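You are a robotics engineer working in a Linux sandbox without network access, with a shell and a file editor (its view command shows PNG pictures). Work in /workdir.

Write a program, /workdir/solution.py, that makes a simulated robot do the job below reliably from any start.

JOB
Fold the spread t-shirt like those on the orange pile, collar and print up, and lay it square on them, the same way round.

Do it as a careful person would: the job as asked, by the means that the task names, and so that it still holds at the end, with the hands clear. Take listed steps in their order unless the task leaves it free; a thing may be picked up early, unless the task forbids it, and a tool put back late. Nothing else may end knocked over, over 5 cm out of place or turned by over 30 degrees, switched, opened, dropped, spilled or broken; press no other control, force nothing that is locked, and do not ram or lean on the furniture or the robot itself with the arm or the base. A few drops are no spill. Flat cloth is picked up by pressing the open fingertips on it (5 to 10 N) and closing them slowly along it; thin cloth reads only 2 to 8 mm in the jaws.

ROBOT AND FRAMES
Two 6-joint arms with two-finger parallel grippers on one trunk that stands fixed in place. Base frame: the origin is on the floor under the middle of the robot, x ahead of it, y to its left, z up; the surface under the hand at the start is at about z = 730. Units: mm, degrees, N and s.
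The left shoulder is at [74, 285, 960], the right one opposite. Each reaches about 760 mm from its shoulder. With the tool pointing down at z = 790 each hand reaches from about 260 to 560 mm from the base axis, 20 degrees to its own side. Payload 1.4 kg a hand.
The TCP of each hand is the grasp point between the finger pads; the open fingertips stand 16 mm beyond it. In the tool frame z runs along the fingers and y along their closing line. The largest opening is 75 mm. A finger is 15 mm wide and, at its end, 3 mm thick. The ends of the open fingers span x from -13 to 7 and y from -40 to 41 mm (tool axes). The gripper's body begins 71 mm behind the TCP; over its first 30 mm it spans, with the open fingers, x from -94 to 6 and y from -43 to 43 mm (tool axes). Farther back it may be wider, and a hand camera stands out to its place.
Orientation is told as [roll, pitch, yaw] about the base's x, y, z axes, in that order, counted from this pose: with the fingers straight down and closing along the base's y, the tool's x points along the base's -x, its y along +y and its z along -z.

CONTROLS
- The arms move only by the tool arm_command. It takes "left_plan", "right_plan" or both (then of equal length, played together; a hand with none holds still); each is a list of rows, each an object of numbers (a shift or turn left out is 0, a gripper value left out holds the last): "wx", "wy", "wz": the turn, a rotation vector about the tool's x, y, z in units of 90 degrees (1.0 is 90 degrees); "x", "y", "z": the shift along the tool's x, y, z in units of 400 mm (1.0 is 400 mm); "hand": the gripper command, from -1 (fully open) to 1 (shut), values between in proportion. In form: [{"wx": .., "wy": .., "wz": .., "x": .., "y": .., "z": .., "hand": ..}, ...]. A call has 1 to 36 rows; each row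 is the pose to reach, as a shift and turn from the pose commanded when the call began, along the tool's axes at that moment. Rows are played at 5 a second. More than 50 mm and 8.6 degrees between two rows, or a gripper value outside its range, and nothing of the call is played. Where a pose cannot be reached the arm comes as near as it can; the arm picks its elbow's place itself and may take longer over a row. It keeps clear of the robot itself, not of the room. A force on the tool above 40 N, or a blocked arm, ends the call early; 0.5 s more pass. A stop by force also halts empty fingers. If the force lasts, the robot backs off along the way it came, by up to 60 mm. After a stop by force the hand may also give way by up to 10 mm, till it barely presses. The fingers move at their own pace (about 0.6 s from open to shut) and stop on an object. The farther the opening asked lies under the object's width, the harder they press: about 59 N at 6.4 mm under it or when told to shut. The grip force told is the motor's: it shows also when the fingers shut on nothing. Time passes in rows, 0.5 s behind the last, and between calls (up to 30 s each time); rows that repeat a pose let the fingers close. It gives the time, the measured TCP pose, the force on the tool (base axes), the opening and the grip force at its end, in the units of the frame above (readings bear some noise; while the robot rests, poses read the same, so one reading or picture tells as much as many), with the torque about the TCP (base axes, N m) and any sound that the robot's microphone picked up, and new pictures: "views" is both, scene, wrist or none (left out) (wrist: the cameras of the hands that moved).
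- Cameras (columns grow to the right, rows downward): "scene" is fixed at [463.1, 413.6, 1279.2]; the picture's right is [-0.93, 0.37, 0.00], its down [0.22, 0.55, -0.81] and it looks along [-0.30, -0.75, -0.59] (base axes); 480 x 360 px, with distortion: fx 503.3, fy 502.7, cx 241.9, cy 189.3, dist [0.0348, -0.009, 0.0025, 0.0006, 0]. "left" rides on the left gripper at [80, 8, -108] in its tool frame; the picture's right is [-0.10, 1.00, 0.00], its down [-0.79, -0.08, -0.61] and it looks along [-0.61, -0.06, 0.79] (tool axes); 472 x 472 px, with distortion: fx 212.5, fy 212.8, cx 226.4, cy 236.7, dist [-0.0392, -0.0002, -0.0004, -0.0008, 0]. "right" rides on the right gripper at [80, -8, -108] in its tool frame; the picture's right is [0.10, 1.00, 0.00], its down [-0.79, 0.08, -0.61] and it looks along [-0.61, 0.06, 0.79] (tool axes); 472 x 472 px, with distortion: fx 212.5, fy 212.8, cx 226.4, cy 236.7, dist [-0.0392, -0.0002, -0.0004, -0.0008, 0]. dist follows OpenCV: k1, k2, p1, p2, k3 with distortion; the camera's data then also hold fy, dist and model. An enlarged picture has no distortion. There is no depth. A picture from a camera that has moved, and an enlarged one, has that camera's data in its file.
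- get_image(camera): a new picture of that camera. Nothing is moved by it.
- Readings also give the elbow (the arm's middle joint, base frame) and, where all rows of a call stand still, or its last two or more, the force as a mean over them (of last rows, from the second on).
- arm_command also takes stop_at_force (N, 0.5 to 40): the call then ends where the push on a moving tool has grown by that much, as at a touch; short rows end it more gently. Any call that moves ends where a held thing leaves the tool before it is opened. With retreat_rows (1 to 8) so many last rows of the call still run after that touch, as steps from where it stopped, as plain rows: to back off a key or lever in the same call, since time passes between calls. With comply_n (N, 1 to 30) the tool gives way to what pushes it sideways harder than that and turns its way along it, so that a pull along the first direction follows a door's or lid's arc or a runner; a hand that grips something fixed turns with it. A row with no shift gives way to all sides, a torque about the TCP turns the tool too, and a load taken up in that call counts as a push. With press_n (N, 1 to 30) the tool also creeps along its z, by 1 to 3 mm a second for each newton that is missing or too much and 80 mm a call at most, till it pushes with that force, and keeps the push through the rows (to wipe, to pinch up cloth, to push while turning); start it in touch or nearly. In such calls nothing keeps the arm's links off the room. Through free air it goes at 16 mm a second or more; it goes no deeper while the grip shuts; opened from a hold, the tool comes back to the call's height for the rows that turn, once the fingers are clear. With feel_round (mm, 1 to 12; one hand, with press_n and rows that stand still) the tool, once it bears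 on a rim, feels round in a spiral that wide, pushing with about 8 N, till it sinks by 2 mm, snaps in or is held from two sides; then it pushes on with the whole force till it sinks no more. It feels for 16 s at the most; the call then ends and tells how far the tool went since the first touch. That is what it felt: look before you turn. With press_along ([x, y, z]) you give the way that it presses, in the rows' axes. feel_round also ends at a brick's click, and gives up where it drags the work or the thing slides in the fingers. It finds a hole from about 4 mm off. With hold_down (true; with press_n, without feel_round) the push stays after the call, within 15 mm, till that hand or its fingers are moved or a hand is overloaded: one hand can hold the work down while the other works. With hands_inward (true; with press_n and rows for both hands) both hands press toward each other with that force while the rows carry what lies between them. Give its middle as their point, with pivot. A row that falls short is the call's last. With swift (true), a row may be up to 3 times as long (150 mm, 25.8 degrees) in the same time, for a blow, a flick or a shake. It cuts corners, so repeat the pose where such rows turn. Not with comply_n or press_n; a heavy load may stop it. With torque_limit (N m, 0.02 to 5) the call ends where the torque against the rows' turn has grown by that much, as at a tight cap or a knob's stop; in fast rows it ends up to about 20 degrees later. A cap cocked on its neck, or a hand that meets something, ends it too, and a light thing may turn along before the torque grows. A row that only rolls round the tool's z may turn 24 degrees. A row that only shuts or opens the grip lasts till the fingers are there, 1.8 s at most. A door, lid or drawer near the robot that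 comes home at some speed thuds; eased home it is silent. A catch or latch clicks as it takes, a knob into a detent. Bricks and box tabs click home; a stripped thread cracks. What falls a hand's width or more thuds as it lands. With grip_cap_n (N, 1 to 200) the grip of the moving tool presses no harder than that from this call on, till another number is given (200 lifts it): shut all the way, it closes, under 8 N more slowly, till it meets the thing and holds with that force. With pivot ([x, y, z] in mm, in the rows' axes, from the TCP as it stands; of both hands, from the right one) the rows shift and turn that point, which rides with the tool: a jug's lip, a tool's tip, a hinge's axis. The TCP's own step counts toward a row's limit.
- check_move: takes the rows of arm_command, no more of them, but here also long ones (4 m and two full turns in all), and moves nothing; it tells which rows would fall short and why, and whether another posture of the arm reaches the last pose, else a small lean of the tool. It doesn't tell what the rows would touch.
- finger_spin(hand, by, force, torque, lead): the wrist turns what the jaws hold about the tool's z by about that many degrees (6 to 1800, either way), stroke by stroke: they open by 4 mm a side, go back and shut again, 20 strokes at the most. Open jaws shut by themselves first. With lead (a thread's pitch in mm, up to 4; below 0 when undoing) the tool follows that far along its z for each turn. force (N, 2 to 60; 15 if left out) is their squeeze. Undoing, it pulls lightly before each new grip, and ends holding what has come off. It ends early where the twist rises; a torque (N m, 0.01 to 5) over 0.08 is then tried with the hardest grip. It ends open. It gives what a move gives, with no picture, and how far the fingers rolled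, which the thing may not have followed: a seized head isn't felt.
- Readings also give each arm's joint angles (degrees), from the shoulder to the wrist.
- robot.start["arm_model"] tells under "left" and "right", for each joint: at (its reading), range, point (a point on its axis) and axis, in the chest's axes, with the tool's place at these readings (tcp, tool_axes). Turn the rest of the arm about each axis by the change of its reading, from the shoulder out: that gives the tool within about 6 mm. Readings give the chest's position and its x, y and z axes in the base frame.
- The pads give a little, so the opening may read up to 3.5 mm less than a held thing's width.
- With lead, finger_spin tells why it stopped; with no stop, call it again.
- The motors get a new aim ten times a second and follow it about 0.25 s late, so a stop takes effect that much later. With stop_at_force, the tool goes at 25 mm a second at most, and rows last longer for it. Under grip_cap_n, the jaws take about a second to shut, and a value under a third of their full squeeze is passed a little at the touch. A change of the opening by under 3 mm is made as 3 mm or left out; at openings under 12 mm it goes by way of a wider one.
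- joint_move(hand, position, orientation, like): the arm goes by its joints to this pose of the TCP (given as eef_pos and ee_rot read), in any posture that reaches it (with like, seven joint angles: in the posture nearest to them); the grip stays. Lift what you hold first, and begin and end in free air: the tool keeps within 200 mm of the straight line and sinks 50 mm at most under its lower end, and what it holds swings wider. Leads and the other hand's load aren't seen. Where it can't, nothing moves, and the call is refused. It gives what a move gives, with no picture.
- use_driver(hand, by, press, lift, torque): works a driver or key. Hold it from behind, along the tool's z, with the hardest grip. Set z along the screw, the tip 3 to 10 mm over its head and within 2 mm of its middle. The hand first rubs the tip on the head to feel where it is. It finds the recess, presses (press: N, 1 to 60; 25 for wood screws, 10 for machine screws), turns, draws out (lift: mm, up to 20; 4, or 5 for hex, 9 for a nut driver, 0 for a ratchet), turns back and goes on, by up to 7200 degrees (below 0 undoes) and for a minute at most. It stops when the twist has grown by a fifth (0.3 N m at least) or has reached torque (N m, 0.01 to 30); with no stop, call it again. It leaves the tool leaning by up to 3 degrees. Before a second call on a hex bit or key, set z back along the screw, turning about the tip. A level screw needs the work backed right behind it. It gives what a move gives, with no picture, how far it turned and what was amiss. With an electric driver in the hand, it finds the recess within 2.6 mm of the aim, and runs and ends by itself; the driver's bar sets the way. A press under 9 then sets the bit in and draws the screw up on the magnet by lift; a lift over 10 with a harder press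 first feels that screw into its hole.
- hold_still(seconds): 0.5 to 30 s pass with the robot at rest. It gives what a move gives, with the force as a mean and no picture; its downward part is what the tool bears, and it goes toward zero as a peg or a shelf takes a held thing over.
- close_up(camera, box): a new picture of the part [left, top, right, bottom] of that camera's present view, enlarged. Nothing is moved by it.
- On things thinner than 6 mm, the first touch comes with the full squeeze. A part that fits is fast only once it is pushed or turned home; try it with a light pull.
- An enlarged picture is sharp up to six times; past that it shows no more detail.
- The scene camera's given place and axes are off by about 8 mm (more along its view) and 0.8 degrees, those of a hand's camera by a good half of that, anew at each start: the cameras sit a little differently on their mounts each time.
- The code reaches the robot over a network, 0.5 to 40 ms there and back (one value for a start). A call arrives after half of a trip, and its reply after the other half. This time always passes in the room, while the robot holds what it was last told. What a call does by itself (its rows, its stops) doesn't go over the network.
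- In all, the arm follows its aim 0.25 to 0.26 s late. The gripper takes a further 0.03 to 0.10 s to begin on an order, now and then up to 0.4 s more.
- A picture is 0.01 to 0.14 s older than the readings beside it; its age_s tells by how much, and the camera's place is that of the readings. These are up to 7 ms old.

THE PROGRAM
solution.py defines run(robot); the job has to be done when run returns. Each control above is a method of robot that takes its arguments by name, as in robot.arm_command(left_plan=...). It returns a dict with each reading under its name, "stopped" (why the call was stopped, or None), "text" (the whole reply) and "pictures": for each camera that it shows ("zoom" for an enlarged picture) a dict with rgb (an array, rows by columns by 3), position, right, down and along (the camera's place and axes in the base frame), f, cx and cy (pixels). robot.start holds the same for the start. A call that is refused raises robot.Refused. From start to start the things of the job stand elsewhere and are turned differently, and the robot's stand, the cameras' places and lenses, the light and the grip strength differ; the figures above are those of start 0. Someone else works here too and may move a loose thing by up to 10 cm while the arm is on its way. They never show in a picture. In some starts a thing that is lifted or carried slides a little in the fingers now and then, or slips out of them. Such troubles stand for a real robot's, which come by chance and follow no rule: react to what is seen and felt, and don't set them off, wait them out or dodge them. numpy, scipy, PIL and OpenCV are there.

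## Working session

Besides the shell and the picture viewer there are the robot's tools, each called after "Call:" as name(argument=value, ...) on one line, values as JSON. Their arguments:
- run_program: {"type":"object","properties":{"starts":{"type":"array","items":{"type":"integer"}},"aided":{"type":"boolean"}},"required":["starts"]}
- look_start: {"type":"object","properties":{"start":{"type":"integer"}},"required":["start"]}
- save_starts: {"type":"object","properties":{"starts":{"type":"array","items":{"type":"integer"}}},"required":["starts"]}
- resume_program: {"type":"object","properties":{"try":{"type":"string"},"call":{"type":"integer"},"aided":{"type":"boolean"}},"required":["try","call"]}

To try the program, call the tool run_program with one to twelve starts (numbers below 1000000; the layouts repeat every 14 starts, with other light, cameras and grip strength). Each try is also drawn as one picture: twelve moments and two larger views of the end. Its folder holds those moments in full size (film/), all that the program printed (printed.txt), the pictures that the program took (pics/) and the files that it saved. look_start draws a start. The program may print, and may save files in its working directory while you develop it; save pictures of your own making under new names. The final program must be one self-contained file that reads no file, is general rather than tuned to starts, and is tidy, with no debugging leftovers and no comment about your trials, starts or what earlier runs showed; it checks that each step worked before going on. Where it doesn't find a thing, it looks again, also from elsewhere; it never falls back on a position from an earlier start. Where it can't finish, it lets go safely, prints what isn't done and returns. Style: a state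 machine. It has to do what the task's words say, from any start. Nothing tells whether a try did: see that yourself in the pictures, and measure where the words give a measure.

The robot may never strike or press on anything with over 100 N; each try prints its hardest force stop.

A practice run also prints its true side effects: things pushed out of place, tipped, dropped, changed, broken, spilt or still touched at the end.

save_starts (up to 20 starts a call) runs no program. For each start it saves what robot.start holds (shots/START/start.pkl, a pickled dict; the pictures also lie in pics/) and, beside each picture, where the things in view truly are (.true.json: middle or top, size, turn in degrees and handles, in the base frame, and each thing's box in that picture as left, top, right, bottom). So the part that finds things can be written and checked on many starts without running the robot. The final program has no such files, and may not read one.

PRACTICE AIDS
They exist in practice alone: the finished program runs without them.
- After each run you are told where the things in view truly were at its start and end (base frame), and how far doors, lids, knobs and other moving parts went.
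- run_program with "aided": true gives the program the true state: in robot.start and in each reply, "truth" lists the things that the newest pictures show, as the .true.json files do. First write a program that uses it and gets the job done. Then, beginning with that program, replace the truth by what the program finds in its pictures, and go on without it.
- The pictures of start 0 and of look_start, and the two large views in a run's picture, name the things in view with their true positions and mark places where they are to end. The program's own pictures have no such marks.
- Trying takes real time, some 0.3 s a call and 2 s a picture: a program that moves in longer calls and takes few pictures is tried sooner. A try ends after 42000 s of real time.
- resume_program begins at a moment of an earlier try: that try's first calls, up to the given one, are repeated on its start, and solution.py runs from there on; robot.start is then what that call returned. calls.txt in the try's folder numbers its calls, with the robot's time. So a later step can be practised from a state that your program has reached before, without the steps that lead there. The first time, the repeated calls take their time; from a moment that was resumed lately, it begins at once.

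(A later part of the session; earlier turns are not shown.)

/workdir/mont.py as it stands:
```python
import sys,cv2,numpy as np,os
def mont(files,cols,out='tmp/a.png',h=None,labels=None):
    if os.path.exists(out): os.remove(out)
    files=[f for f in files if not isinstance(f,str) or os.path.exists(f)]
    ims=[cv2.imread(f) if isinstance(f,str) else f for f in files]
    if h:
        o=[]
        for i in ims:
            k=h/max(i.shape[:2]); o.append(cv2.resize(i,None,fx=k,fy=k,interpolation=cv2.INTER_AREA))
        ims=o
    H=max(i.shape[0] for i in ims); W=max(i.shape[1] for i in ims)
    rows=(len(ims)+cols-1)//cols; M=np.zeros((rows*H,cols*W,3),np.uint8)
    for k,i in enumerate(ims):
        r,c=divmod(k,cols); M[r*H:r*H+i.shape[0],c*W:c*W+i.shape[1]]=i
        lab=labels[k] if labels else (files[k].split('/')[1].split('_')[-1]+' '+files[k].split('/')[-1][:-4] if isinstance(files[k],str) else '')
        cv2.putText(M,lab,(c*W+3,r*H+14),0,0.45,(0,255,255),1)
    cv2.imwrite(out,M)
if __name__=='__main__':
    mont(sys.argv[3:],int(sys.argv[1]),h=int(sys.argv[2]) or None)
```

```bash
cd /workdir && ls && wc -l p*.py solution.py
```

```text
__pycache__
build.sh
cal.py
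cal2.py
cal3.py
core.py
dev.py
exp.py
final.py
final_solution.py
kin.py
layvar.py
mock.py
mont.py
off.py
p1_head.py
p2_arm.py
p3_vision.py
p4_motion.py
p5_job.py
per.py
pics
rel.py
res.py
runs
shots
show.py
solution.py
stage.py
start0
t1.py
t10.py
t10f.py
t11.py
t12.py
t13.py
t14.py
t15.py
t16.py
t17.py
t18.py
t19.py
t2.py
t20.py
t21.py
t22.py
t23.py
t24.py
t25.py
t26.py
t27.py
t28.py
t29.py
t3.py
t30.py
t31.py
t32.py
t33.py
t34.py
t35.py
t36.py
t37.py
t38.py
t39.py
t4.py
t40.py
t41.py
t42.py
t43.py
t44.py
t45.py
t46.py
t47.py
t48.py
t49.py
t5.py
t50.py
t51.py
t52.py
t53.py
t54.py
t55.py
t56.py
t57.py
t58.py
t59.py
t6.py
t60.py
t61.py
t62.py
t63.py
t64.py
t65.py
t66.py
t67.py
t68.py
t69.py
t7.py
t70.py
t71.py
t72.py
t73.py
t74.py
t75.py
t76.py
t77.py
t78.py
t79.py
t8.py
t80.py
t81.py
t82.py
t83.py
t84.py
t85.py
t9.py
tmp
vis.py
wrap.py
    90 p1_head.py
   166 p2_arm.py
   272 p3_vision.py
   111 p4_motion.py
   671 p5_job.py
    60 per.py
  1269 solution.py
  2639 total
```

```bash
cd /workdir && cat t62.py && cat t71.py && cat t46.py && cat t69.py && ls runs | tail -30
```

```text
# bundles from above (aided runs): t62.py RUN [starts]
from show import *
run=sys.argv[1]; ims=[];lab=[]
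for d in sorted(glob.glob(f'runs/{run}_start*'),key=lambda d:int(d.split('start')[1])):
    d=d[5:]
    if len(sys.argv)>2 and d.split('start')[1] not in sys.argv[2:]: continue
    C=files(d,'*carry_right')
    if len(C)<3: continue
    v=load(C[2]); t=[t for t in v.d['truth'] if 'neck' in t][0]; pc=np.array(t['centre'][:2]); r=.7
    im=top([v],748,pc[0]-120,pc[0]+120,pc[1]-130,pc[1]+130,r)
    def px(P): return np.c_[(pc[1]+130-P[:,1])/r,(pc[0]+120-P[:,0])/r].astype(np.int32)
    for P in [t['neck']]+t['own_corners'][:2]: cv2.circle(im,tuple(px(np.array([P[:2]]))[0].tolist()),3,(0,255,0),-1)
    ims.append(im); lab.append('%s top %d'%(d.replace('_start',' '),t['top_z']-730))
mont(ims,4,labels=lab)
# laid views (before smoothing), clean or aided runs: t71.py RUN...
import sys,glob,json,cv2,numpy as np
from core import *
from show import top,load,files
from mont import mont
def pic(f):
    d=json.load(open(f[:-3]+'json')); d['rgb']=cv2.imread(f)[...,::-1].copy(); v=View(d); v.raw=d['rgb']; return v
ims=[];lab=[]
for run in sys.argv[1:]:
  for d in sorted(glob.glob(f'runs/{run}_start*'),key=lambda d:int(d.split('start')[1])):
    if glob.glob(d+'/v_*'):
        F=files(d[5:],'*smooth_right')
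        if not F: continue
        p=load(F[0])
    else: p=pic(sorted(glob.glob(d+'/pics/*_right.png'))[-4])
    xy=grid(np.zeros(3),np.arange(150,600,4.),np.arange(-700,-150,4.)); c=xy[p.evidence(xy,812)>0].mean(0)
    ims.append(top([p],812,c[0]-120,c[0]+120,c[1]-120,c[1]+120,1.1)); lab.append(d[5:].replace('_start',' '))
mont(ims,6,labels=lab)
import sys, glob
from PIL import Image, ImageDraw
import numpy as np
run=sys.argv[1]; lo,hi=int(sys.argv[2]),int(sys.argv[3])
ds=sorted(glob.glob(f'runs/{run}_start*'), key=lambda d:int(d.split('start')[1]))[lo:hi]
W=Image.new('RGB',(1500,500*((len(ds)+1)//2)*3//4))
def crop(im,box):
    a=np.asarray(im.crop(box).convert('RGB')).astype(int)
    m=(a[...,0]>200)&(a[...,2]>200)&(a[...,1]<90)
    ys,xs=np.nonzero(m)
    if len(xs)==0: return im.crop(box).resize((375,375))
    cx,cy=(xs.min()+xs.max())/2+box[0],(ys.min()+ys.max())/2+box[1]
    r=max(np.ptp(xs),np.ptp(ys))/2+12
    return im.crop((int(cx-r),int(cy-r),int(cx+r),int(cy+r))).resize((375,375),Image.LANCZOS)
for i,d in enumerate(ds):
    im=Image.open(d+'/film.png')
    x,y=(i%2)*750,(i//2)*375
    W.paste(crop(im,(0,600,640,1000)),(x,y)); W.paste(crop(im,(640,600,1280,1000)),(x+375,y))
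    ImageDraw.Draw(W).text((x+4,y+4),d.split('/')[-1],fill='white')
W.save('tmp/a.png')
# final state from the last overhead picture: print angle/offset and edge profile, in the pile's frame (t69.py RUN...)
import sys,glob,json,cv2,numpy as np,pickle
from core import *
from show import top,load,files
from mont import mont
np.set_printoptions(precision=0,suppress=True,linewidth=200)
def pic(f):
    d=json.load(open(f[:-3]+'json')); d['rgb']=cv2.imread(f)[...,::-1].copy(); v=View(d); v.raw=d['rgb']; v.hidden[298:]=1; return v
def views(d):
    if glob.glob(d+'/v_*'):
        r=d[5:]; return load(files(r,'*carry_right')[0]),load(files(r,'*smooth_right')[0]),load(files(r,'*inspect_right')[-2])
    fs=sorted(glob.glob(d+'/pics/*_right.png')); return pic(fs[-10]),pic(fs[-4]),pic(fs[-2])
def measure(v,frame,z):
    us,vs=np.arange(-50,240,1.),np.arange(-140,140,1.); xy=grid(frame,us,vs)
    px=v.pixels(xy,z); im=cv2.remap(v.raw,px[...,0],px[...,1],cv2.INTER_LINEAR).astype(float)
    cl=v.sample(v.cloth,xy,z)[0]>0; inner=cv2.erode(cl.astype(np.uint8),np.ones((15,15),np.uint8))>0
    white=inner&(im[...,2]>0.72*im[...,0])&(im.sum(2)>1.25*np.median(im.sum(2)[inner]))
    P=np.argwhere(white).astype(float); m=P.mean(0); w,V=np.linalg.eigh(np.cov(P.T)); a=V[:,1]*np.sign(V[1,1])
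    ang=np.degrees(np.arctan2(a[0],a[1]))
    side=[(vs[np.nonzero(cl[int(u+50)])[0][[0,-1]]] if cl[int(u+50)].any() else [np.nan]*2) for u in (35,70,110,150)]
    ends=[(us[np.nonzero(cl[:,int(q+140)])[0][[0,-1]]]) for q in (-60,0,60)]
    return np.r_[ang,us[0]+m[0],vs[0]+m[1],np.array(side).T.ravel(),np.array(ends).T.ravel()],im
if __name__=='__main__':
  for run in sys.argv[1:]:
    R=[];PI=[];B=[];avg=[]
    for d in sorted(glob.glob(f'runs/{run}_start*'),key=lambda d:int(d.split('start')[1])):
        p,b,f=views(d); g=find_folded(p,PILE_FORM); g=fit(folded_shape,g,[20,20,10,10,10,1],[p])[0]
        PI.append(measure(p,g[:3],786)[0]); r,im=measure(f,g[:3],812); R.append(r); avg.append(im); B.append(measure(b,g[:3],812)[0])
    print(run,'ang,u,v | +y side x4 | -y side x4 | collar end x3 | fold end x3')
    print(' pile ',np.nanmean(PI,0)); print(' laid ',np.nanmean(B,0)); print(' final',np.nanmean(R,0)); print(' sd   ',np.nanstd(R,0))
093_start203
093_start204
093_start205
093_start206
093_start207
094_start206
095_start206
096_start206
097_start206
098_start206
099_start206
100_start206
101_start200
102_start200
103_start200
104_start200
105_start200
106_start200
107_start196
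107_start197
107_start198
107_start199
107_start200
107_start201
107_start202
107_start203
107_start204
107_start205
107_start206
107_start207
```

```bash
cd /workdir && python t62.py 107 && cp tmp/a.png tmp/a1.png && python t71.py 107 && cp tmp/a.png tmp/a2.png && python t46.py 107 0 6 && cp tmp/a.png tmp/a3.png && python t46.py 107 6 12 && cp tmp/a.png tmp/a4.png && python t69.py 107 093
```

```text
107 ang,u,v | +y side x4 | -y side x4 | collar end x3 | fold end x3
 pile  [ -1. 140.  -1. -82. -84. -80. -79.  82.  82.  82.  79.  17.  12.  17. 186. 191. 185.]
 laid  [ -2. 147.   2. -80. -89. -88. -84.  83.  84.  83.  83.  15.  17.  14. 188. 192. 188.]
 final [ -2. 145.  -0. -88. -96. -93. -90.  82.  82.  81.  80.  13.  16.  14. 188. 192. 189.]
 sd    [2. 6. 6. 9. 7. 6. 5. 6. 5. 5. 6. 4. 6. 5. 3. 2. 4.]
093 ang,u,v | +y side x4 | -y side x4 | collar end x3 | fold end x3
 pile  [ -1. 138.  -1. -84. -84. -80. -79.  82.  82.  81.  79.  14.  10.  15. 184. 188. 182.]
 laid  [  1. 145.  -2. -85. -91. -89. -85.  88.  88.  86.  86.  10.  13.  13. 186. 190. 184.]
 final [ -1. 142.   0. -87. -94. -91. -87.  90.  89.  88.  88.   9.  13.  11. 185. 189. 184.]
 sd    [3. 6. 5. 9. 5. 4. 5. 9. 7. 6. 5. 8. 6. 7. 6. 4. 6.]
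```

```bash
cd /workdir && cat p1_head.py p5_job.py
```

```text
"""Fold a spread t-shirt and lay it on the pile of folded ones.

The shirt lies print up.  The steps, each checked in the hand cameras' pictures:

  survey   find the shirt and the pile; calibrate both arms on the shirt's outline
  shift    slide the shirt under a fingertip until both hands can reach one fold line
  flip     lift it by that line and lay it down crosswise, print down, that side folded in
  side     fold the other side in
  halve    fold the shoulders over onto the hem, so that the print is up again
  carry    take it by that fold and bring it round to the pile's collar end
  lay      draw it onto the pile and let go
  smooth   stroke it flat
  inspect  compare it with the pile

A step that goes wrong leads to recover, which lets go, looks again and goes on from the form
that the shirt is in; if that does not help, give_up lets go and tells what is left to do.

Units are mm and degrees.  On the shirt, u runs from the collar to the hem and v across.
"""
from collections import namedtuple

import cv2
import numpy as np
from scipy.spatial.transform import Rotation

SIDES = ("left", "right")
UP = np.array([0.0, 0.0, 1.0])
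TABLE = 730.0
CLOTH = TABLE + 3.0

# Half of the garment's pattern as (u, v), from the back of the neck round to the hem.
PATTERN = np.array([(15, 0), (10.6, 32.6), (0, 50.2), (11, 61.3), (48.7, 151), (89.3, 224),
                    (103.7, 238), (184.7, 187), (165.8, 149), (400, 148)])
LENGTH, HALF_BODY = PATTERN[-1]


class Trouble(Exception):
    """A step cannot be carried out."""


# ---------------------------------------------------------------- geometry

def unit(v):
    return v / np.linalg.norm(v)


def cross(a, b):
    return np.array([a[1] * b[2] - a[2] * b[1], a[2] * b[0] - a[0] * b[2], a[0] * b[1] - a[1] * b[0]])


def wrap(degrees):
    return (degrees + 180.0) % 360.0 - 180.0


def heading(degrees):
    return np.array([np.cos(np.radians(degrees)), np.sin(np.radians(degrees))])


def bearing(v):
    return np.degrees(np.arctan2(v[1], v[0]))


def turn(vector):
    """Rotation matrix of a rotation vector in degrees."""
    return cv2.Rodrigues(np.radians(np.asarray(vector, float)))[0]


def turn_of(matrix):
    return Rotation.from_matrix(matrix).as_rotvec(degrees=True)


def tool(yaw, tilt=0.0, roll=0.0):
    """Tool axes: fingers down, rolled about the finger's width, tilted about the closing line, yawed."""
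    return turn([0, 0, yaw]) @ turn([0, -tilt, 0]) @ turn([roll, 0, 0]) @ np.diag([-1.0, 1.0, -1.0])


def at(xy, z):
    return np.array([xy[0], xy[1], z], float)


def place(pose, uv):
    """Base-frame xy of points given in the frame (x, y, direction of u)."""
    c, s = heading(pose[2])
    return np.asarray(uv, float) @ np.array([[c, s], [-s, c]]) + pose[:2]


def local(pose, xy):
    c, s = heading(pose[2])
    return (np.asarray(xy, float) - pose[:2]) @ np.array([[c, -s], [s, c]])


# ---------------------------------------------------------------- the job

PILE_TOP = TABLE + 60
PILE_FORM = [187.0, 166.0, PILE_TOP - 4]
SQUARE = np.array([(-1, -1), (1, -1), (1, 1), (-1, 1)]) * 90.0
WIDTH, DEPTH, THICKNESS = 164.0, 182.0, 30.0  # of the folded shirt
FOLD = WIDTH / 2
TOLERANCE = 25.0
SURVEY_SPOTS = [(440, 30), (490, 110), (400, -50)]
PILE_SPOTS = [(360, -420), (460, -320), (330, -550)]
MOST_DRAGS, MOST_SETBACKS = 8, 5

# Sliding the spread shirt: the middle of its weight, its radius of gyration, and where a fingertip may drag it.
MIDDLE, GYRATION = np.array([185.0, 0.0]), 140.0
DRAG_SPOTS = [(50, 35), (60, 100), (100, 160), (125, 195), (170, 115), (235, 115), (300, 115), (365, 115), (365, 40)]
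READY_ANGLE = 42.0

# Turning it over: the grips on the fold line, and the hands' way as (x, z) on either side of y = WORK_Y.
FLIP_GRIPS, FLIP_OPENING = {"left": (368.0, FOLD + 3), "right": (60.0, FOLD + 3)}, 50.0
WORK_Y = 105.0
HANG = (222.0, 1045.0)
LAY = [(245.0, 1022.0), (400.0, 895.0), (510.0, 785.0), (552.0, 748.0)]

# A grip on an edge: its place, the edge's outward direction, the hand's yaw, how far in it bites,
# the angle by which the outer finger dips below the inner one, and how far friction holds the hand back.
Edge = namedtuple("Edge", "uv outward yaw bite dip lag", defaults=[0.0, 0.0])
# The point of the shirt that a hand holds, and how far off the expected place that hand saw the shirt.
Hold = namedtuple("Hold", "uv offset")
EDGE_OPENING = 48.0
LEAST_BITE = 20.0  # with less cloth than this between them, the fingers slide off the edge
RETRIES = (7.0, 13.0)  # how much deeper the fingers bite after a miss
SIDE_EDGES = {"left": Edge(np.array([370.0, HALF_BODY]), 90, 0, 27), "right": Edge(np.array([130.0, 221.4]), 58, -32, 30)}
SIDE_LOOP = {"left": 7.0, "right": 15.0}  # cloth taken up by the fold's round
STRIP_WIDTHS = np.array([WIDTH - 6, WIDTH - 1])  # at the shoulders, which widen when they are turned over, and at the hem

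# Halving: the grips on the shoulders, with v counted from the side fold.
SHOULDER_EDGES = {"left": Edge(np.array([20.0, -7.0]), 135, -135, 22, 3, 10), "right": Edge(np.array([20.0, 7.0]), 220, -50, 22)}
# Yaw, tilt and roll that keep the hands apart while they hold both shoulders.
WAITING = (-15, 42, -15)
RISING = {"left": (-25, 33, -10), "right": (30, 14, 22)}
ALOFT = {"left": (5, 15, -33), "right": (18, 24, 30)}
LANDING = {"left": (3, 20, -30), "right": (20, 28, 30)}
# The shoulders' way, as distance from the hem and height: the draw, on to the top of the arc, and down.
DRAW, ARC_UP, ARC_DOWN, LANDED = (292, 110), [(185, 110), (143, 114)], [(102, 120), (66, 90), (42, 52)], (34, 20)
HEM_Y = 100.0  # the hem is drawn this far, into both hands' reach
LEAD = {"left": -5.0, "right": 5.0}  # each hand's pull along the strip in the draw
SPREAD = {"left": 3.0, "right": -18.0}  # each hand's pull across the strip, which keeps it taut
HEM_SWING = 15.0  # a hem found farther than this from its place is looked at again
# The opening, direction and lift with which each hand brushes its shoulder flat.
BRUSH = {"left": (18.0, 30.0, 12.0), "right": (40.0, -15.0, 26.0)}
COLLAR_PASS = [((95, 35), 31), ((-15, 35), 26)]  # a fingertip's way over the folded shirt, as place and height

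# Carrying: the bite on the fold, then the way as place, height, twist and roll of the hand.
BITE_ROLL, BITE_SLIDE, BITE_CLEARANCE = 40.0, 32.0, 4.0
# Places count from the pile's collar, heights from the table; the twist is a share of the whole turn.
CARRYING = [((-105, -160), 35, 0.1, 35), ((-125, -45), 50, 0.55, 18), ((-80, 9), 112, 0.95, -10), ((-20, 9), 140, 1, -15)]
# Places count from the pile's fold, heights from its top; the hand stays high until the shirt's end is over the edge.
LAYING = [((-146, 9), 92, -10), ((-86, 9), 85, 5), ((-53, 9), 55, 22), ((-35, 9), 28, 35), ((-23, 9), 18, 40)]
TRAIL = 2.0  # degrees by which the shirt trails the turning hand
HANGING = np.array([(-170, -110), (10, -110), (10, 110), (-170, 110)], float)  # what the carried shirt hides, from the grip

# Smoothing: where each stroke begins, counted from the fold, and its direction.  The first spreads the collar;
# the others keep out of the neck opening.
NECK_STROKE, NECK_WIDTH = ((-135, -5), 90), 62.0
STROKES = [((-70, 10), 90), ((-70, -10), -90), ((-78, 55), 170), ((-78, -55), -170), ((-145, 52), 90)]
STROKE_OPENING, STROKE_HEIGHT, STROKE_FORCE, STROKE_ROLL, STROKE_LAG = 15.0, 6.0, 5.0, 8.0, 4.0

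# The form that each state works on, its nominal sizes, and the directions in which it may lie.
FORMS = {"shift": (spread_shape, [], range(-180, 180, 6)),
         "side": (flipped_shape, [FOLD] * 2, range(60, 121, 6)),
         "halve": (strip_shape, [FOLD] * 4, range(60, 121, 6)),
         "carry": (folded_shape, [DEPTH, WIDTH, CLOTH + 12], range(-180, -89, 6))}
LEFT_TO_DO = {**dict.fromkeys(("survey", "shift", "flip"), "the shirt is not folded"),
              **dict.fromkeys(("side", "halve"), "the shirt is only partly folded"),
              **dict.fromkeys(("carry", "lay"), "the folded shirt is not on the pile"),
              **dict.fromkeys(("smooth", "inspect"), "the shirt does not lie smooth and square on the pile")}


def attitude(yaw, skew, tilt, roll):
    return tool(yaw + skew, 0, roll) @ turn([0, -tilt, 0])


def dragged(pose, spots, moves, steps=8):
    """Middle and direction of the spread shirt after a fingertip has dragged each spot by each move."""
    finger, middle = np.array(spots, float), np.tile(place(pose, MIDDLE), (len(spots), 1))
    angle, step = np.full(len(spots), pose[2]), moves / steps
    for _ in range(steps):
        arm = finger - middle
        spin = (arm[:, 0] * step[:, 1] - arm[:, 1] * step[:, 0]) / (GYRATION ** 2 + (arm ** 2).sum(1))
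        c, s = np.cos(spin), np.sin(spin)
        finger = finger + step
        middle = finger - np.c_[c * arm[:, 0] - s * arm[:, 1], s * arm[:, 0] + c * arm[:, 1]]
        angle = angle + np.degrees(spin)
    return middle, angle


def find_folded(view, form):
    """The folded shirt of about this form that a view shows print up, or None; the print tells which end is which."""
    pose = search([view], *folded_shape(np.r_[0, 0, 0, form]), range(0, 360, 10), 6.0)[0]
    middle = place(pose, (form[0] / 2, 0))
    ink = view.ink(middle, form[2])
    if ink is None:
        return None
    angle = wrap(pose[2] + 90 * np.round(wrap(bearing(ink - middle) - pose[2]) / 90))
    return np.r_[middle - heading(angle) * form[0] / 2, angle, form]


def find_again(shape, guess, spread, views, swing=18):
    """Measure a known thing, searching for it if it is not where it was; also tells how well it matches."""
    if likeness(views, *shape(guess)) < 0.6:
        pose = search(views, *shape(np.r_[0, 0, 0, guess[3:]]), guess[2] + np.arange(-swing, swing + 1, 6))[0]
        guess = np.r_[pose, guess[3:]]
    found = fit(shape, guess, spread, views, rough=20.0)[0]
    return found, likeness(views, *shape(found))


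class Job:
    """The state machine: each state is a method that returns the name of the next."""

    def __init__(self, robot):
        self.hands = Hands(robot)
        self.arms = self.hands.arms
        self.first = self.hands.views(robot.start)
        self.shape, self.shirt = spread_shape, None
        self.pile = None
        self.drags, self.setbacks = 0, []

    def step(self, state):
        """Carry out one state; trouble leads to recover, and too much of it to give_up."""
        try:
            return getattr(self, state)()
        except (Trouble, self.hands.robot.Refused) as trouble:
            print(f"{state}: {trouble}")
            self.note("TROUBLE", trouble)
            self.setbacks.append(state)
            if state == "give_up":
                return None
            return "recover" if len(self.setbacks) < MOST_SETBACKS else "give_up"

    def note(self, *things):
        pass

    def note_look(self, *cameras):
        pass

    # ------------------------------------------------------------ seeing

    def look_at(self, sights):
        """Pictures from each hand's (point, yaw, distance)."""
        poses = {side: self.arms[side].viewing(*sight) for side, sight in sights.items()}
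        self.hands.go(poses, dict.fromkeys(poses, OPEN), rest=1)
        return self.hands.look(*poses)

    def overview(self, middle, distance=400.0):
        x, y = np.clip(middle, (380, -60), (500, 120))
        return self.look_at({"left": (at((x, y + 150), CLOTH), -10, distance),
                             "right": (at((x, y - 150), CLOTH), 10, distance)}) + self.hands.look("scene")

    @property
    def pile_middle(self):
        return place(self.pile, (self.pile[3] / 2, 0))

    def without_pile(self, views):
        for view in views:
            for z in (TABLE, PILE_TOP):
                view.ignore(self.pile_middle + SQUARE, z)
        return views

    def outline(self, shirt=None):
        return self.shape(self.shirt if shirt is None else shirt)

    def middle(self):
        polygon = self.outline()[0]
        return (polygon.min(0) + polygon.max(0)) / 2

    def locate(self, views, spread, swing=18):
        """Find the shirt in the form that it should have by now, and measure that form."""
        shirt, like = find_again(self.shape, self.shirt, spread, views, swing)
        self.note("located", shirt, like, likeness(views, *self.outline()))
        if like < 0.6:
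            raise Trouble("the shirt does not look as it should")
        self.shirt = shirt

    def track(self, view):
        """The shirt's pose as one hand's camera sees it from close by, leaving out what the other hand holds up."""
        form = self.shirt[3:]
        self.without_pile([view])
        holding = [arm for arm in self.arms.values() if arm.holds]
        for arm in holding:
            view.ignore(place(np.r_[arm.tip[:2], self.shirt[2]], SQUARE), CLOTH)
        pose = fit(lambda p: self.shape(np.r_[p, form]), self.shirt[:3], (7, 7, 1.5), [view])[0]
        like = likeness([view], *self.outline(np.r_[pose, form]), reach=280)
        self.note("tracked", view.arm.side, pose - self.shirt[:3], like)
        if like < 0.45 and not holding:
            raise Trouble("the shirt has been moved")
        return np.r_[pose, form]

    def pile_view(self, middle, second=False):
        return self.look_at({"right": (at(middle, PILE_TOP), *((-50, 270) if second else (0, 340)))})[0]

    def find_pile(self):
        """Measure the pile's top shirt, looking first where the pile was last seen."""
        for spot in ([] if self.pile is None else [self.pile_middle]) + PILE_SPOTS:
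            views = [self.pile_view(spot)]
            views[0].ignore(*self.outline())
            guess = find_folded(views[0], PILE_FORM)
            if guess is None:
                continue
            views.append(self.pile_view(place(guess, (guess[3] / 2, 0)), second=True))
            views[1].ignore(*self.outline())
            pile = fit(folded_shape, guess, [20, 20, 10, 10, 10, 2], views)[0]
            self.note("pile", pile, likeness(views, *folded_shape(pile)))
            if likeness(views, *folded_shape(pile)) > 0.75:
                self.pile = pile
                return
        raise Trouble("the pile is not to be seen")

    def follow_pile(self):
        """Look past the hanging shirt, and measure the pile anew if it has been moved meanwhile."""
        view = self.hands.look("right")[0]
        for z in (CLOTH, PILE_TOP):
            view.ignore(place(np.r_[self.arms["right"].tip[:2], self.pile[2]], HANGING), z)
        self.note("pile in place", likeness([view], *folded_shape(self.pile)))
        if likeness([view], *folded_shape(self.pile)) < 0.8:
            pile, like = find_again(folded_shape, self.pile, [40, 40, 10, 1, 1, 1], [view])
            if like > 0.9:
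                self.pile = pile

    def find_laid(self):
        """Measure the shirt that has been laid on the pile; it lies higher than those below, and so looks larger."""
        views = [self.pile_view(self.pile_middle), self.pile_view(self.pile_middle, second=True)]
        guess = find_folded(views[0], self.pile[3:] + (0, 0, THICKNESS))
< truncated lines 324-496 >
...p - across * (1, 1, 0.75) * share, R) for share in shares])},
                        {"right": OPEN * (1 - shares)})
        self.hands.grip({"right": SHUT})
        self.note_look("right")
        arm.goal = arm.pose
        self.check_hold(["right"], "the fingers did not catch the fold")

    def stroke(self, start, direction, reach=OPEN):
        """Smooth the laid shirt: one finger holds it down while the other, a little higher, brushes outward."""
        arm, sign = self.arms["right"], 1 if direction % 360 < 180 else -1
        pose = arm.touching(at(start, PILE_TOP + STROKE_HEIGHT), direction % 180 - 90, roll=sign * STROKE_ROLL)
        if pose is None:
            return
        p, R = pose
        widths = np.linspace(STROKE_OPENING, reach, 7)[1:]
        self.hands.go({"right": raised((p, R), 55)}, {"right": STROKE_OPENING})
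        self.hands.press({"right": (p, R)}, STROKE_FORCE)
        self.hands.slide({"right": [sign * R[:, 1] * (STROKE_LAG + (width - STROKE_OPENING) / 2) for width in widths]}, {"right": widths})
        self.hands.go({"right": raised(arm.goal, 55)}, step=28.0)

    def let_go(self):
        """Set down what is held, open the hands and take them up and apart."""
        def move_tips(shifts):
            self.hands.go({side: self.arms[side].holding(self.arms[side].tip + shift, self.arms[side].goal[1])
                           for side, shift in shifts.items()}, step=25.0)

        def drop(tip):
            over_pile = self.pile is not None and np.linalg.norm(tip[:2] - self.pile_middle) < 190
            return UP * min((PILE_TOP if over_pile else TABLE) + 30 - tip[2], 3)

        holding = {side: drop(arm.tip) for side, arm in self.arms.items() if arm.opening < 10}
        if holding:
            move_tips(holding)
            self.hands.grip(dict.fromkeys(holding, 40.0))
        for level, apart in ((TABLE + 70, 0), (PILE_TOP + 110, 50)):
            move_tips({side: (0, sign * apart, max(level - self.arms[side].tip[2], 0)) for side, sign in zip(SIDES, (1, -1))})
        self.hands.reset()
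        self.hands.go(PARK, dict.fromkeys(SIDES, OPEN))

    # ------------------------------------------------------------ states

    def survey(self):
        first, self.first = self.first, []
        for spot in SURVEY_SPOTS:
            views = self.overview(spot)
            pose = search(views, mirrored(PATTERN), CLOTH, range(-180, 180, 6))[0]
            self.shirt = fit(spread_shape, pose, [40, 40, 10], views, rough=20.0)[0]
            self.note("spread", self.shirt, likeness(views, *self.outline()))
            if likeness(views, *self.outline()) > 0.5:
                break
        else:
            raise Trouble("no spread shirt is to be seen")
        x, y = np.clip(place(self.shirt, MIDDLE), (380, -60), (480, 120))
        views += self.look_at({"left": (at((x, y + 130), CLOTH), -70, 340), "right": (at((x, y - 130), CLOTH), 70, 340)})
        views += self.look_at({"left": (at((x + 60, y + 150), CLOTH), 35, 280),
                               "right": (at((x - 40, y - 150), CLOTH), -30, 280)})
        self.shirt, errors, agree = fit(spread_shape, self.shirt, [40, 40, 10], first + views, learn=True)
        self.note("calibrated", self.shirt, agree, *errors.values())
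        if any(share < 0.6 for share, view in zip(agree, first + views) if view.arm and len(view.edge) > 60):
            raise Trouble("the pictures of the shirt do not agree")
        for arm, error in errors.items():
            arm.error = error
            arm.goal = arm.pose
        self.find_pile()
        return "shift"

    def shift(self):
        self.locate(self.without_pile(self.overview(self.middle())), [40, 40, 10], swing=60)
        if self.ready_to_flip():
            return "flip"
        middle = place(self.shirt, MIDDLE)
        goal = np.array([np.clip(middle[0], 445, 470), max(np.clip(middle[1], 0, 100), self.pile_middle[1] + 360)])
        spots = np.array([(u, v * sign) for u, v in DRAG_SPOTS for sign in (1, -1)], float)
        moves = np.array([heading(a) * d for a in range(0, 360, 10) for d in range(40, 281, 20)])
        uv, move = np.repeat(spots, len(moves), 0), np.tile(moves, (len(spots), 1))
        xy = place(self.shirt, uv)
        ends, angles = dragged(self.shirt, xy, move)
        length = np.linalg.norm(move, axis=1)
        pushing = ((mirrored(PATTERN)[:, None] - uv) * local(np.r_[0, 0, self.shirt[2]], move)).sum(2).max(0) / length
        cost = ((((ends - goal) / [18, 45]) ** 2).sum(1) + (wrap(angles - READY_ANGLE) / 7) ** 2
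                + (length / 120) ** 2 + (pushing / 90) ** 2)
        self.drags += 1
        for k in np.argsort(cost)[:400 if self.drags <= MOST_DRAGS else 0]:
            for side, arm in self.arms.items():
                yaw = bearing(xy[k] + move[k] / 2 - arm.base[:2])
                route = [arm.touching(at(xy[k] + move[k] * share, CLOTH), yaw, 34) for share in (0, 0.5, 1)]
                if all(route) and min(p[0] for p, _ in route) > 265:
                    self.note("drag", side, uv[k], move[k], ends[k], angles[k], cost[k])
                    self.drag(side, route)
                    self.shirt = np.r_[place(np.r_[ends[k], angles[k]], -MIDDLE), angles[k]]
                    return "shift"
        raise Trouble("the shirt cannot be slid within reach")

    def flip(self):
        poses = self.flip_poses(dict.fromkeys(SIDES, self.shirt))
        closer = self.flip_poses({side: self.track(view) for side, view in self.hover(poses).items()})
        self.press_on({side: closer[side] or poses[side] for side in SIDES}, FLIP_OPENING)
        self.pinch(dict.fromkeys(SIDES, (0, 0)), FLIP_OPENING)
        self.check_hold(SIDES, "the fingers did not catch the cloth")
        left, right = (self.arms[side].tip[:2] for side in SIDES)
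        middle, angle, half = (left + right) / 2, bearing(left - right), np.linalg.norm(left - right) / 2 + 1.5

        def follow(stations, **pace):
            self.hands.move({side: [self.arms[side].holding(at(xy + sign * half * heading(yaw), z), tool(yaw))
                                    for xy, z, yaw in stations] for side, sign in zip(SIDES, (1, -1))}, **pace)
            self.check_hold(SIDES)

        hang = np.array([HANG[0], WORK_Y])
        follow([(middle, 790, angle)], step=25.0)
        follow([(middle + (hang - middle) * share, z, angle + (90 - angle) * spun)
                for share, z, spun in ((0, 900, 0.2), (0.2, 1000, 0.6), (0.5, HANG[1], 0.9), (1, HANG[1], 1))], step=32.0, rest=2)
        self.note_look("scene")
        follow([(np.array([x, WORK_Y]), z, 90) for x, z in LAY], step=27.0)
        self.release(dict.fromkeys(SIDES, 45.0), dict.fromkeys(SIDES, UP * 10))
        self.shape = flipped_shape
        self.shirt = np.array([LAY[-1][0] + 27 - FOLD, WORK_Y - 215, 90, FOLD, FOLD])
        return "side"

    def side(self):
        self.locate(self.without_pile(self.overview((400, self.middle()[1]))), [30, 30, 8, 15, 15])
        top, bottom = np.clip(STRIP_WIDTHS - self.shirt[3:5], FOLD - 10, FOLD + 4)
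        holds = self.take_edges(SIDE_EDGES, 1.0)
        self.shirt[:2] += np.mean([self.arms[side].tip[:2] - place(self.shirt, uv) - offset
                                   for side, (uv, offset) in holds.items()], axis=0)
        routes = {}
        for side, edge in SIDE_EDGES.items():
            u, v = edge.uv - heading(edge.outward) * edge.bite
            fold = top + (bottom - top) * u / LENGTH + SIDE_LOOP[side]
            routes[side] = [self.arms[side].holding(
                at(place(self.shirt, (u, fold + (v - fold) * np.cos(a))), CLOTH + 14 * a / np.pi + max(v - fold, 35) * 0.75 * np.sin(a)),
                tool(self.shirt[2] + edge.yaw * np.cos(a))) for a in np.radians([40, 65, 90, 115, 140, 160, 180])]
        self.hands.move(routes, step=25.0)
        self.release(dict.fromkeys(SIDES, 36.0),
                     {side: at(heading(self.shirt[2] - 90) * 40, lift) for side, lift in zip(SIDES, (0, 9))})
        self.shape, self.shirt = strip_shape, np.r_[self.shirt, top, bottom]
        return "halve"

    def halve(self):
        self.locate(self.without_pile(self.overview(self.middle())), [20, 20, 5, 8, 8, 20, 20])
        top, bottom = (self.shirt[5:7] - self.shirt[3:5]) / 2
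        width = self.shirt[3:7].sum() / 2
        holds = self.take_shoulders()
        self.note("grips", *[x for hold in holds.values() for x in hold])
        shoulders = np.mean([hold.uv[0] for hold in holds.values()])
        line = np.r_[place(self.shirt, (0, top)), self.shirt[2] + np.degrees((bottom - top) / LENGTH)]
        draw = LENGTH - (HEM_Y - line[1]) / heading(line[2])[1]
        hem = np.r_[place(line, (LENGTH - draw, 0)), line[2]]

        def station(side, back, height, attitudes, lead=0):
            """A hand that holds the cloth nearer to the collar keeps farther from the fold, so that both sides are taut."""
            u, v = holds[side].uv
            back, height = (back, height) + unit(np.array([back - DEPTH, height])) * (shoulders - u + lead * LEAD[side])
            return self.arms[side].holding(at(place(hem, (-back, v - top + SPREAD[side])), CLOTH + height),
                                           attitude(hem[2] - 90, *attitudes[side]))

        def follow(stations, **pace):
            self.hands.move({side: [station(side, *point) for point in stations] for side in SIDES}, step=25.0, **pace)
            self.check_hold(SIDES)

        lifted = LENGTH - draw - shoulders + 15
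        follow([(lifted, 35, RISING, 1), ((lifted + DRAW[0]) / 2, DRAW[1] * 0.7, ALOFT, 1), (*DRAW, ALOFT, 1), (*DRAW, ALOFT, 1)]
               + [(*point, ALOFT) for point in ARC_UP], rest=1)
        for _ in range(3):
            expected, hem = hem, self.find_hem(hem)
            if np.linalg.norm(hem[:2] - expected[:2]) < HEM_SWING:
                break
            follow([(*ARC_UP[-1], ALOFT)], rest=1)
        follow([(*point, ALOFT, -1.5) for point in ARC_DOWN] + [(*LANDED, LANDING, -1.5)])
        self.release({side: opening for side, (opening, _, _) in BRUSH.items()},
                     {side: at(heading(hem[2] + outward) * 45, lift) for side, (_, outward, lift) in BRUSH.items()})
        self.shape = folded_shape
        self.shirt = np.r_[place(hem, (10, 0)), hem[2] - 180, DEPTH, width + 4, CLOTH + 12]
        self.hands.go({"left": self.arms["left"].holding(self.arms["left"].tip + (0, 150, 60), tool(-10))})
        self.hands.go({"left": PARK["left"]})
        self.brush_collar()
        return "carry"

    def carry(self):
        self.find_pile()
        views = [view for yaw, ahead in ((0, 0), (45, 40))
                 for view in self.look_at({"right": (at(place(self.shirt, (DEPTH / 2 + ahead, 0)), CLOTH), yaw, 290)})]
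        self.locate(self.without_pile(views), [20, 20, 5, 12, 8, 1])
        self.bite()
        arm = self.arms["right"]
        yaw, spin = self.shirt[2] + 90, wrap(self.pile[2] - self.shirt[2]) - TRAIL
        self.note("bite", *((self.shirt[3], 0) + local(self.shirt, arm.tip[:2]) * (-1, 1)))
        route = ([(arm.tip[:2] + heading(self.shirt[2]) * 25, 25, 0, BITE_ROLL)]
                 + [(place(self.pile, uv), *rest) for uv, *rest in CARRYING])
        self.hands.move({"right": [arm.holding(at(xy, TABLE + z), tool(yaw + spin * share, 0, roll)) for xy, z, share, roll in route]},
                        step=28.0, rest=1)
        self.check_hold(["right"])
        return "lay"

    def lay(self):
        arm = self.arms["right"]
        self.follow_pile()

        def laying(uv, z, most):
            """The hand rolls toward the robot no farther than the robot's stand allows."""
            tip = at(place(self.pile, np.add(uv, (self.pile[3], 0))), PILE_TOP + z)
            for roll in np.arange(most, -36, -5):
                R = tool(self.pile[2] + 90 - TRAIL, 0, roll)
                if arm.clears(tip - R @ FINGERTIP, R):
                    break
            return arm.holding(tip, R)

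        self.hands.move({"right": [laying(*point) for point in LAYING]}, step=20.0)
        self.check_hold(["right"])
        self.note_look("right", "scene")
        self.hands.grip({"right": 40.0})
        p, R = arm.goal
        back = p + R @ FINGERTIP - R[:, 2] * 40 + at(heading(self.pile[2]), 0) * 8
        self.hands.move({"right": [arm.holding(back, R), arm.holding(back + UP * 90, R)]}, step=20.0)
        return "smooth"

    def smooth(self):
        laid = self.find_laid()
        (u, v), direction = NECK_STROKE
        fold = local(self.pile, place(laid, (laid[3], 0)))[0]
        self.stroke(place(self.pile, (fold + u, v)), self.pile[2] + direction, NECK_WIDTH)
        for uv, direction in STROKES:
            self.stroke(place(laid, np.add(uv, (laid[3], 0))), laid[2] + direction)
        return "inspect"

    def inspect(self):
        laid = self.find_laid()
        self.hands.go(PARK)
        self.note_look("scene")
        top, below = (local(self.pile, folded_shape(shirt)[0]) for shirt in (laid, self.pile))
        edges = np.abs(np.r_[top.min(0) - below.min(0), top.max(0) - below.max(0)]).max()
        size = np.abs(laid[3:5] - self.pile[3:5]).max()
        verdict = "Done" if max(edges, size) <= TOLERANCE else "Not done neatly"
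        print(f"{verdict}: the shirt lies on the pile, its size off by {size:.0f} mm and its edges by up to {edges:.0f} mm")
        return None

    def recover(self):
        """Let go, see what form the shirt is in, and go on from there."""
        self.let_go()
        if self.pile is None:
            return "survey"
        for spot in SURVEY_SPOTS:
            views, found = self.without_pile(self.overview(spot)), []
            for state, (shape, sizes, angles) in FORMS.items():
                shirt = np.r_[search(views, *shape(np.r_[0, 0, 0, sizes]), angles)[0], sizes]
                shirt = fit(shape, shirt, [20, 20, 6] + [8] * len(sizes), views, rough=20.0)[0]
                found.append((likeness(views, *shape(shirt)), state, shape, shirt))
            self.note("forms", *[(state, round(like, 2)) for like, state, _, _ in found])
            like, state, shape, shirt = max(found, key=lambda entry: entry[0])
            if like > 0.75 and shape is folded_shape:
                views = self.look_at({"right": (at(place(shirt, (DEPTH / 2, 0)), CLOTH), 0, 290)})
                shirt = find_folded(self.without_pile(views)[0], FORMS[state][1])
            if like > 0.75 and shirt is not None:
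                self.shape, self.shirt = shape, shirt
                return state
        return "inspect" if {"carry", "lay", "smooth", "inspect"} & set(self.setbacks) else "give_up"

    def give_up(self):
        print("Not done:", next(LEFT_TO_DO[state] for state in reversed(self.setbacks) if state in LEFT_TO_DO))
        self.let_go()
        return None


def run(robot):
    job, state = Job(robot), "survey"
    while state:
        state = job.step(state)
```

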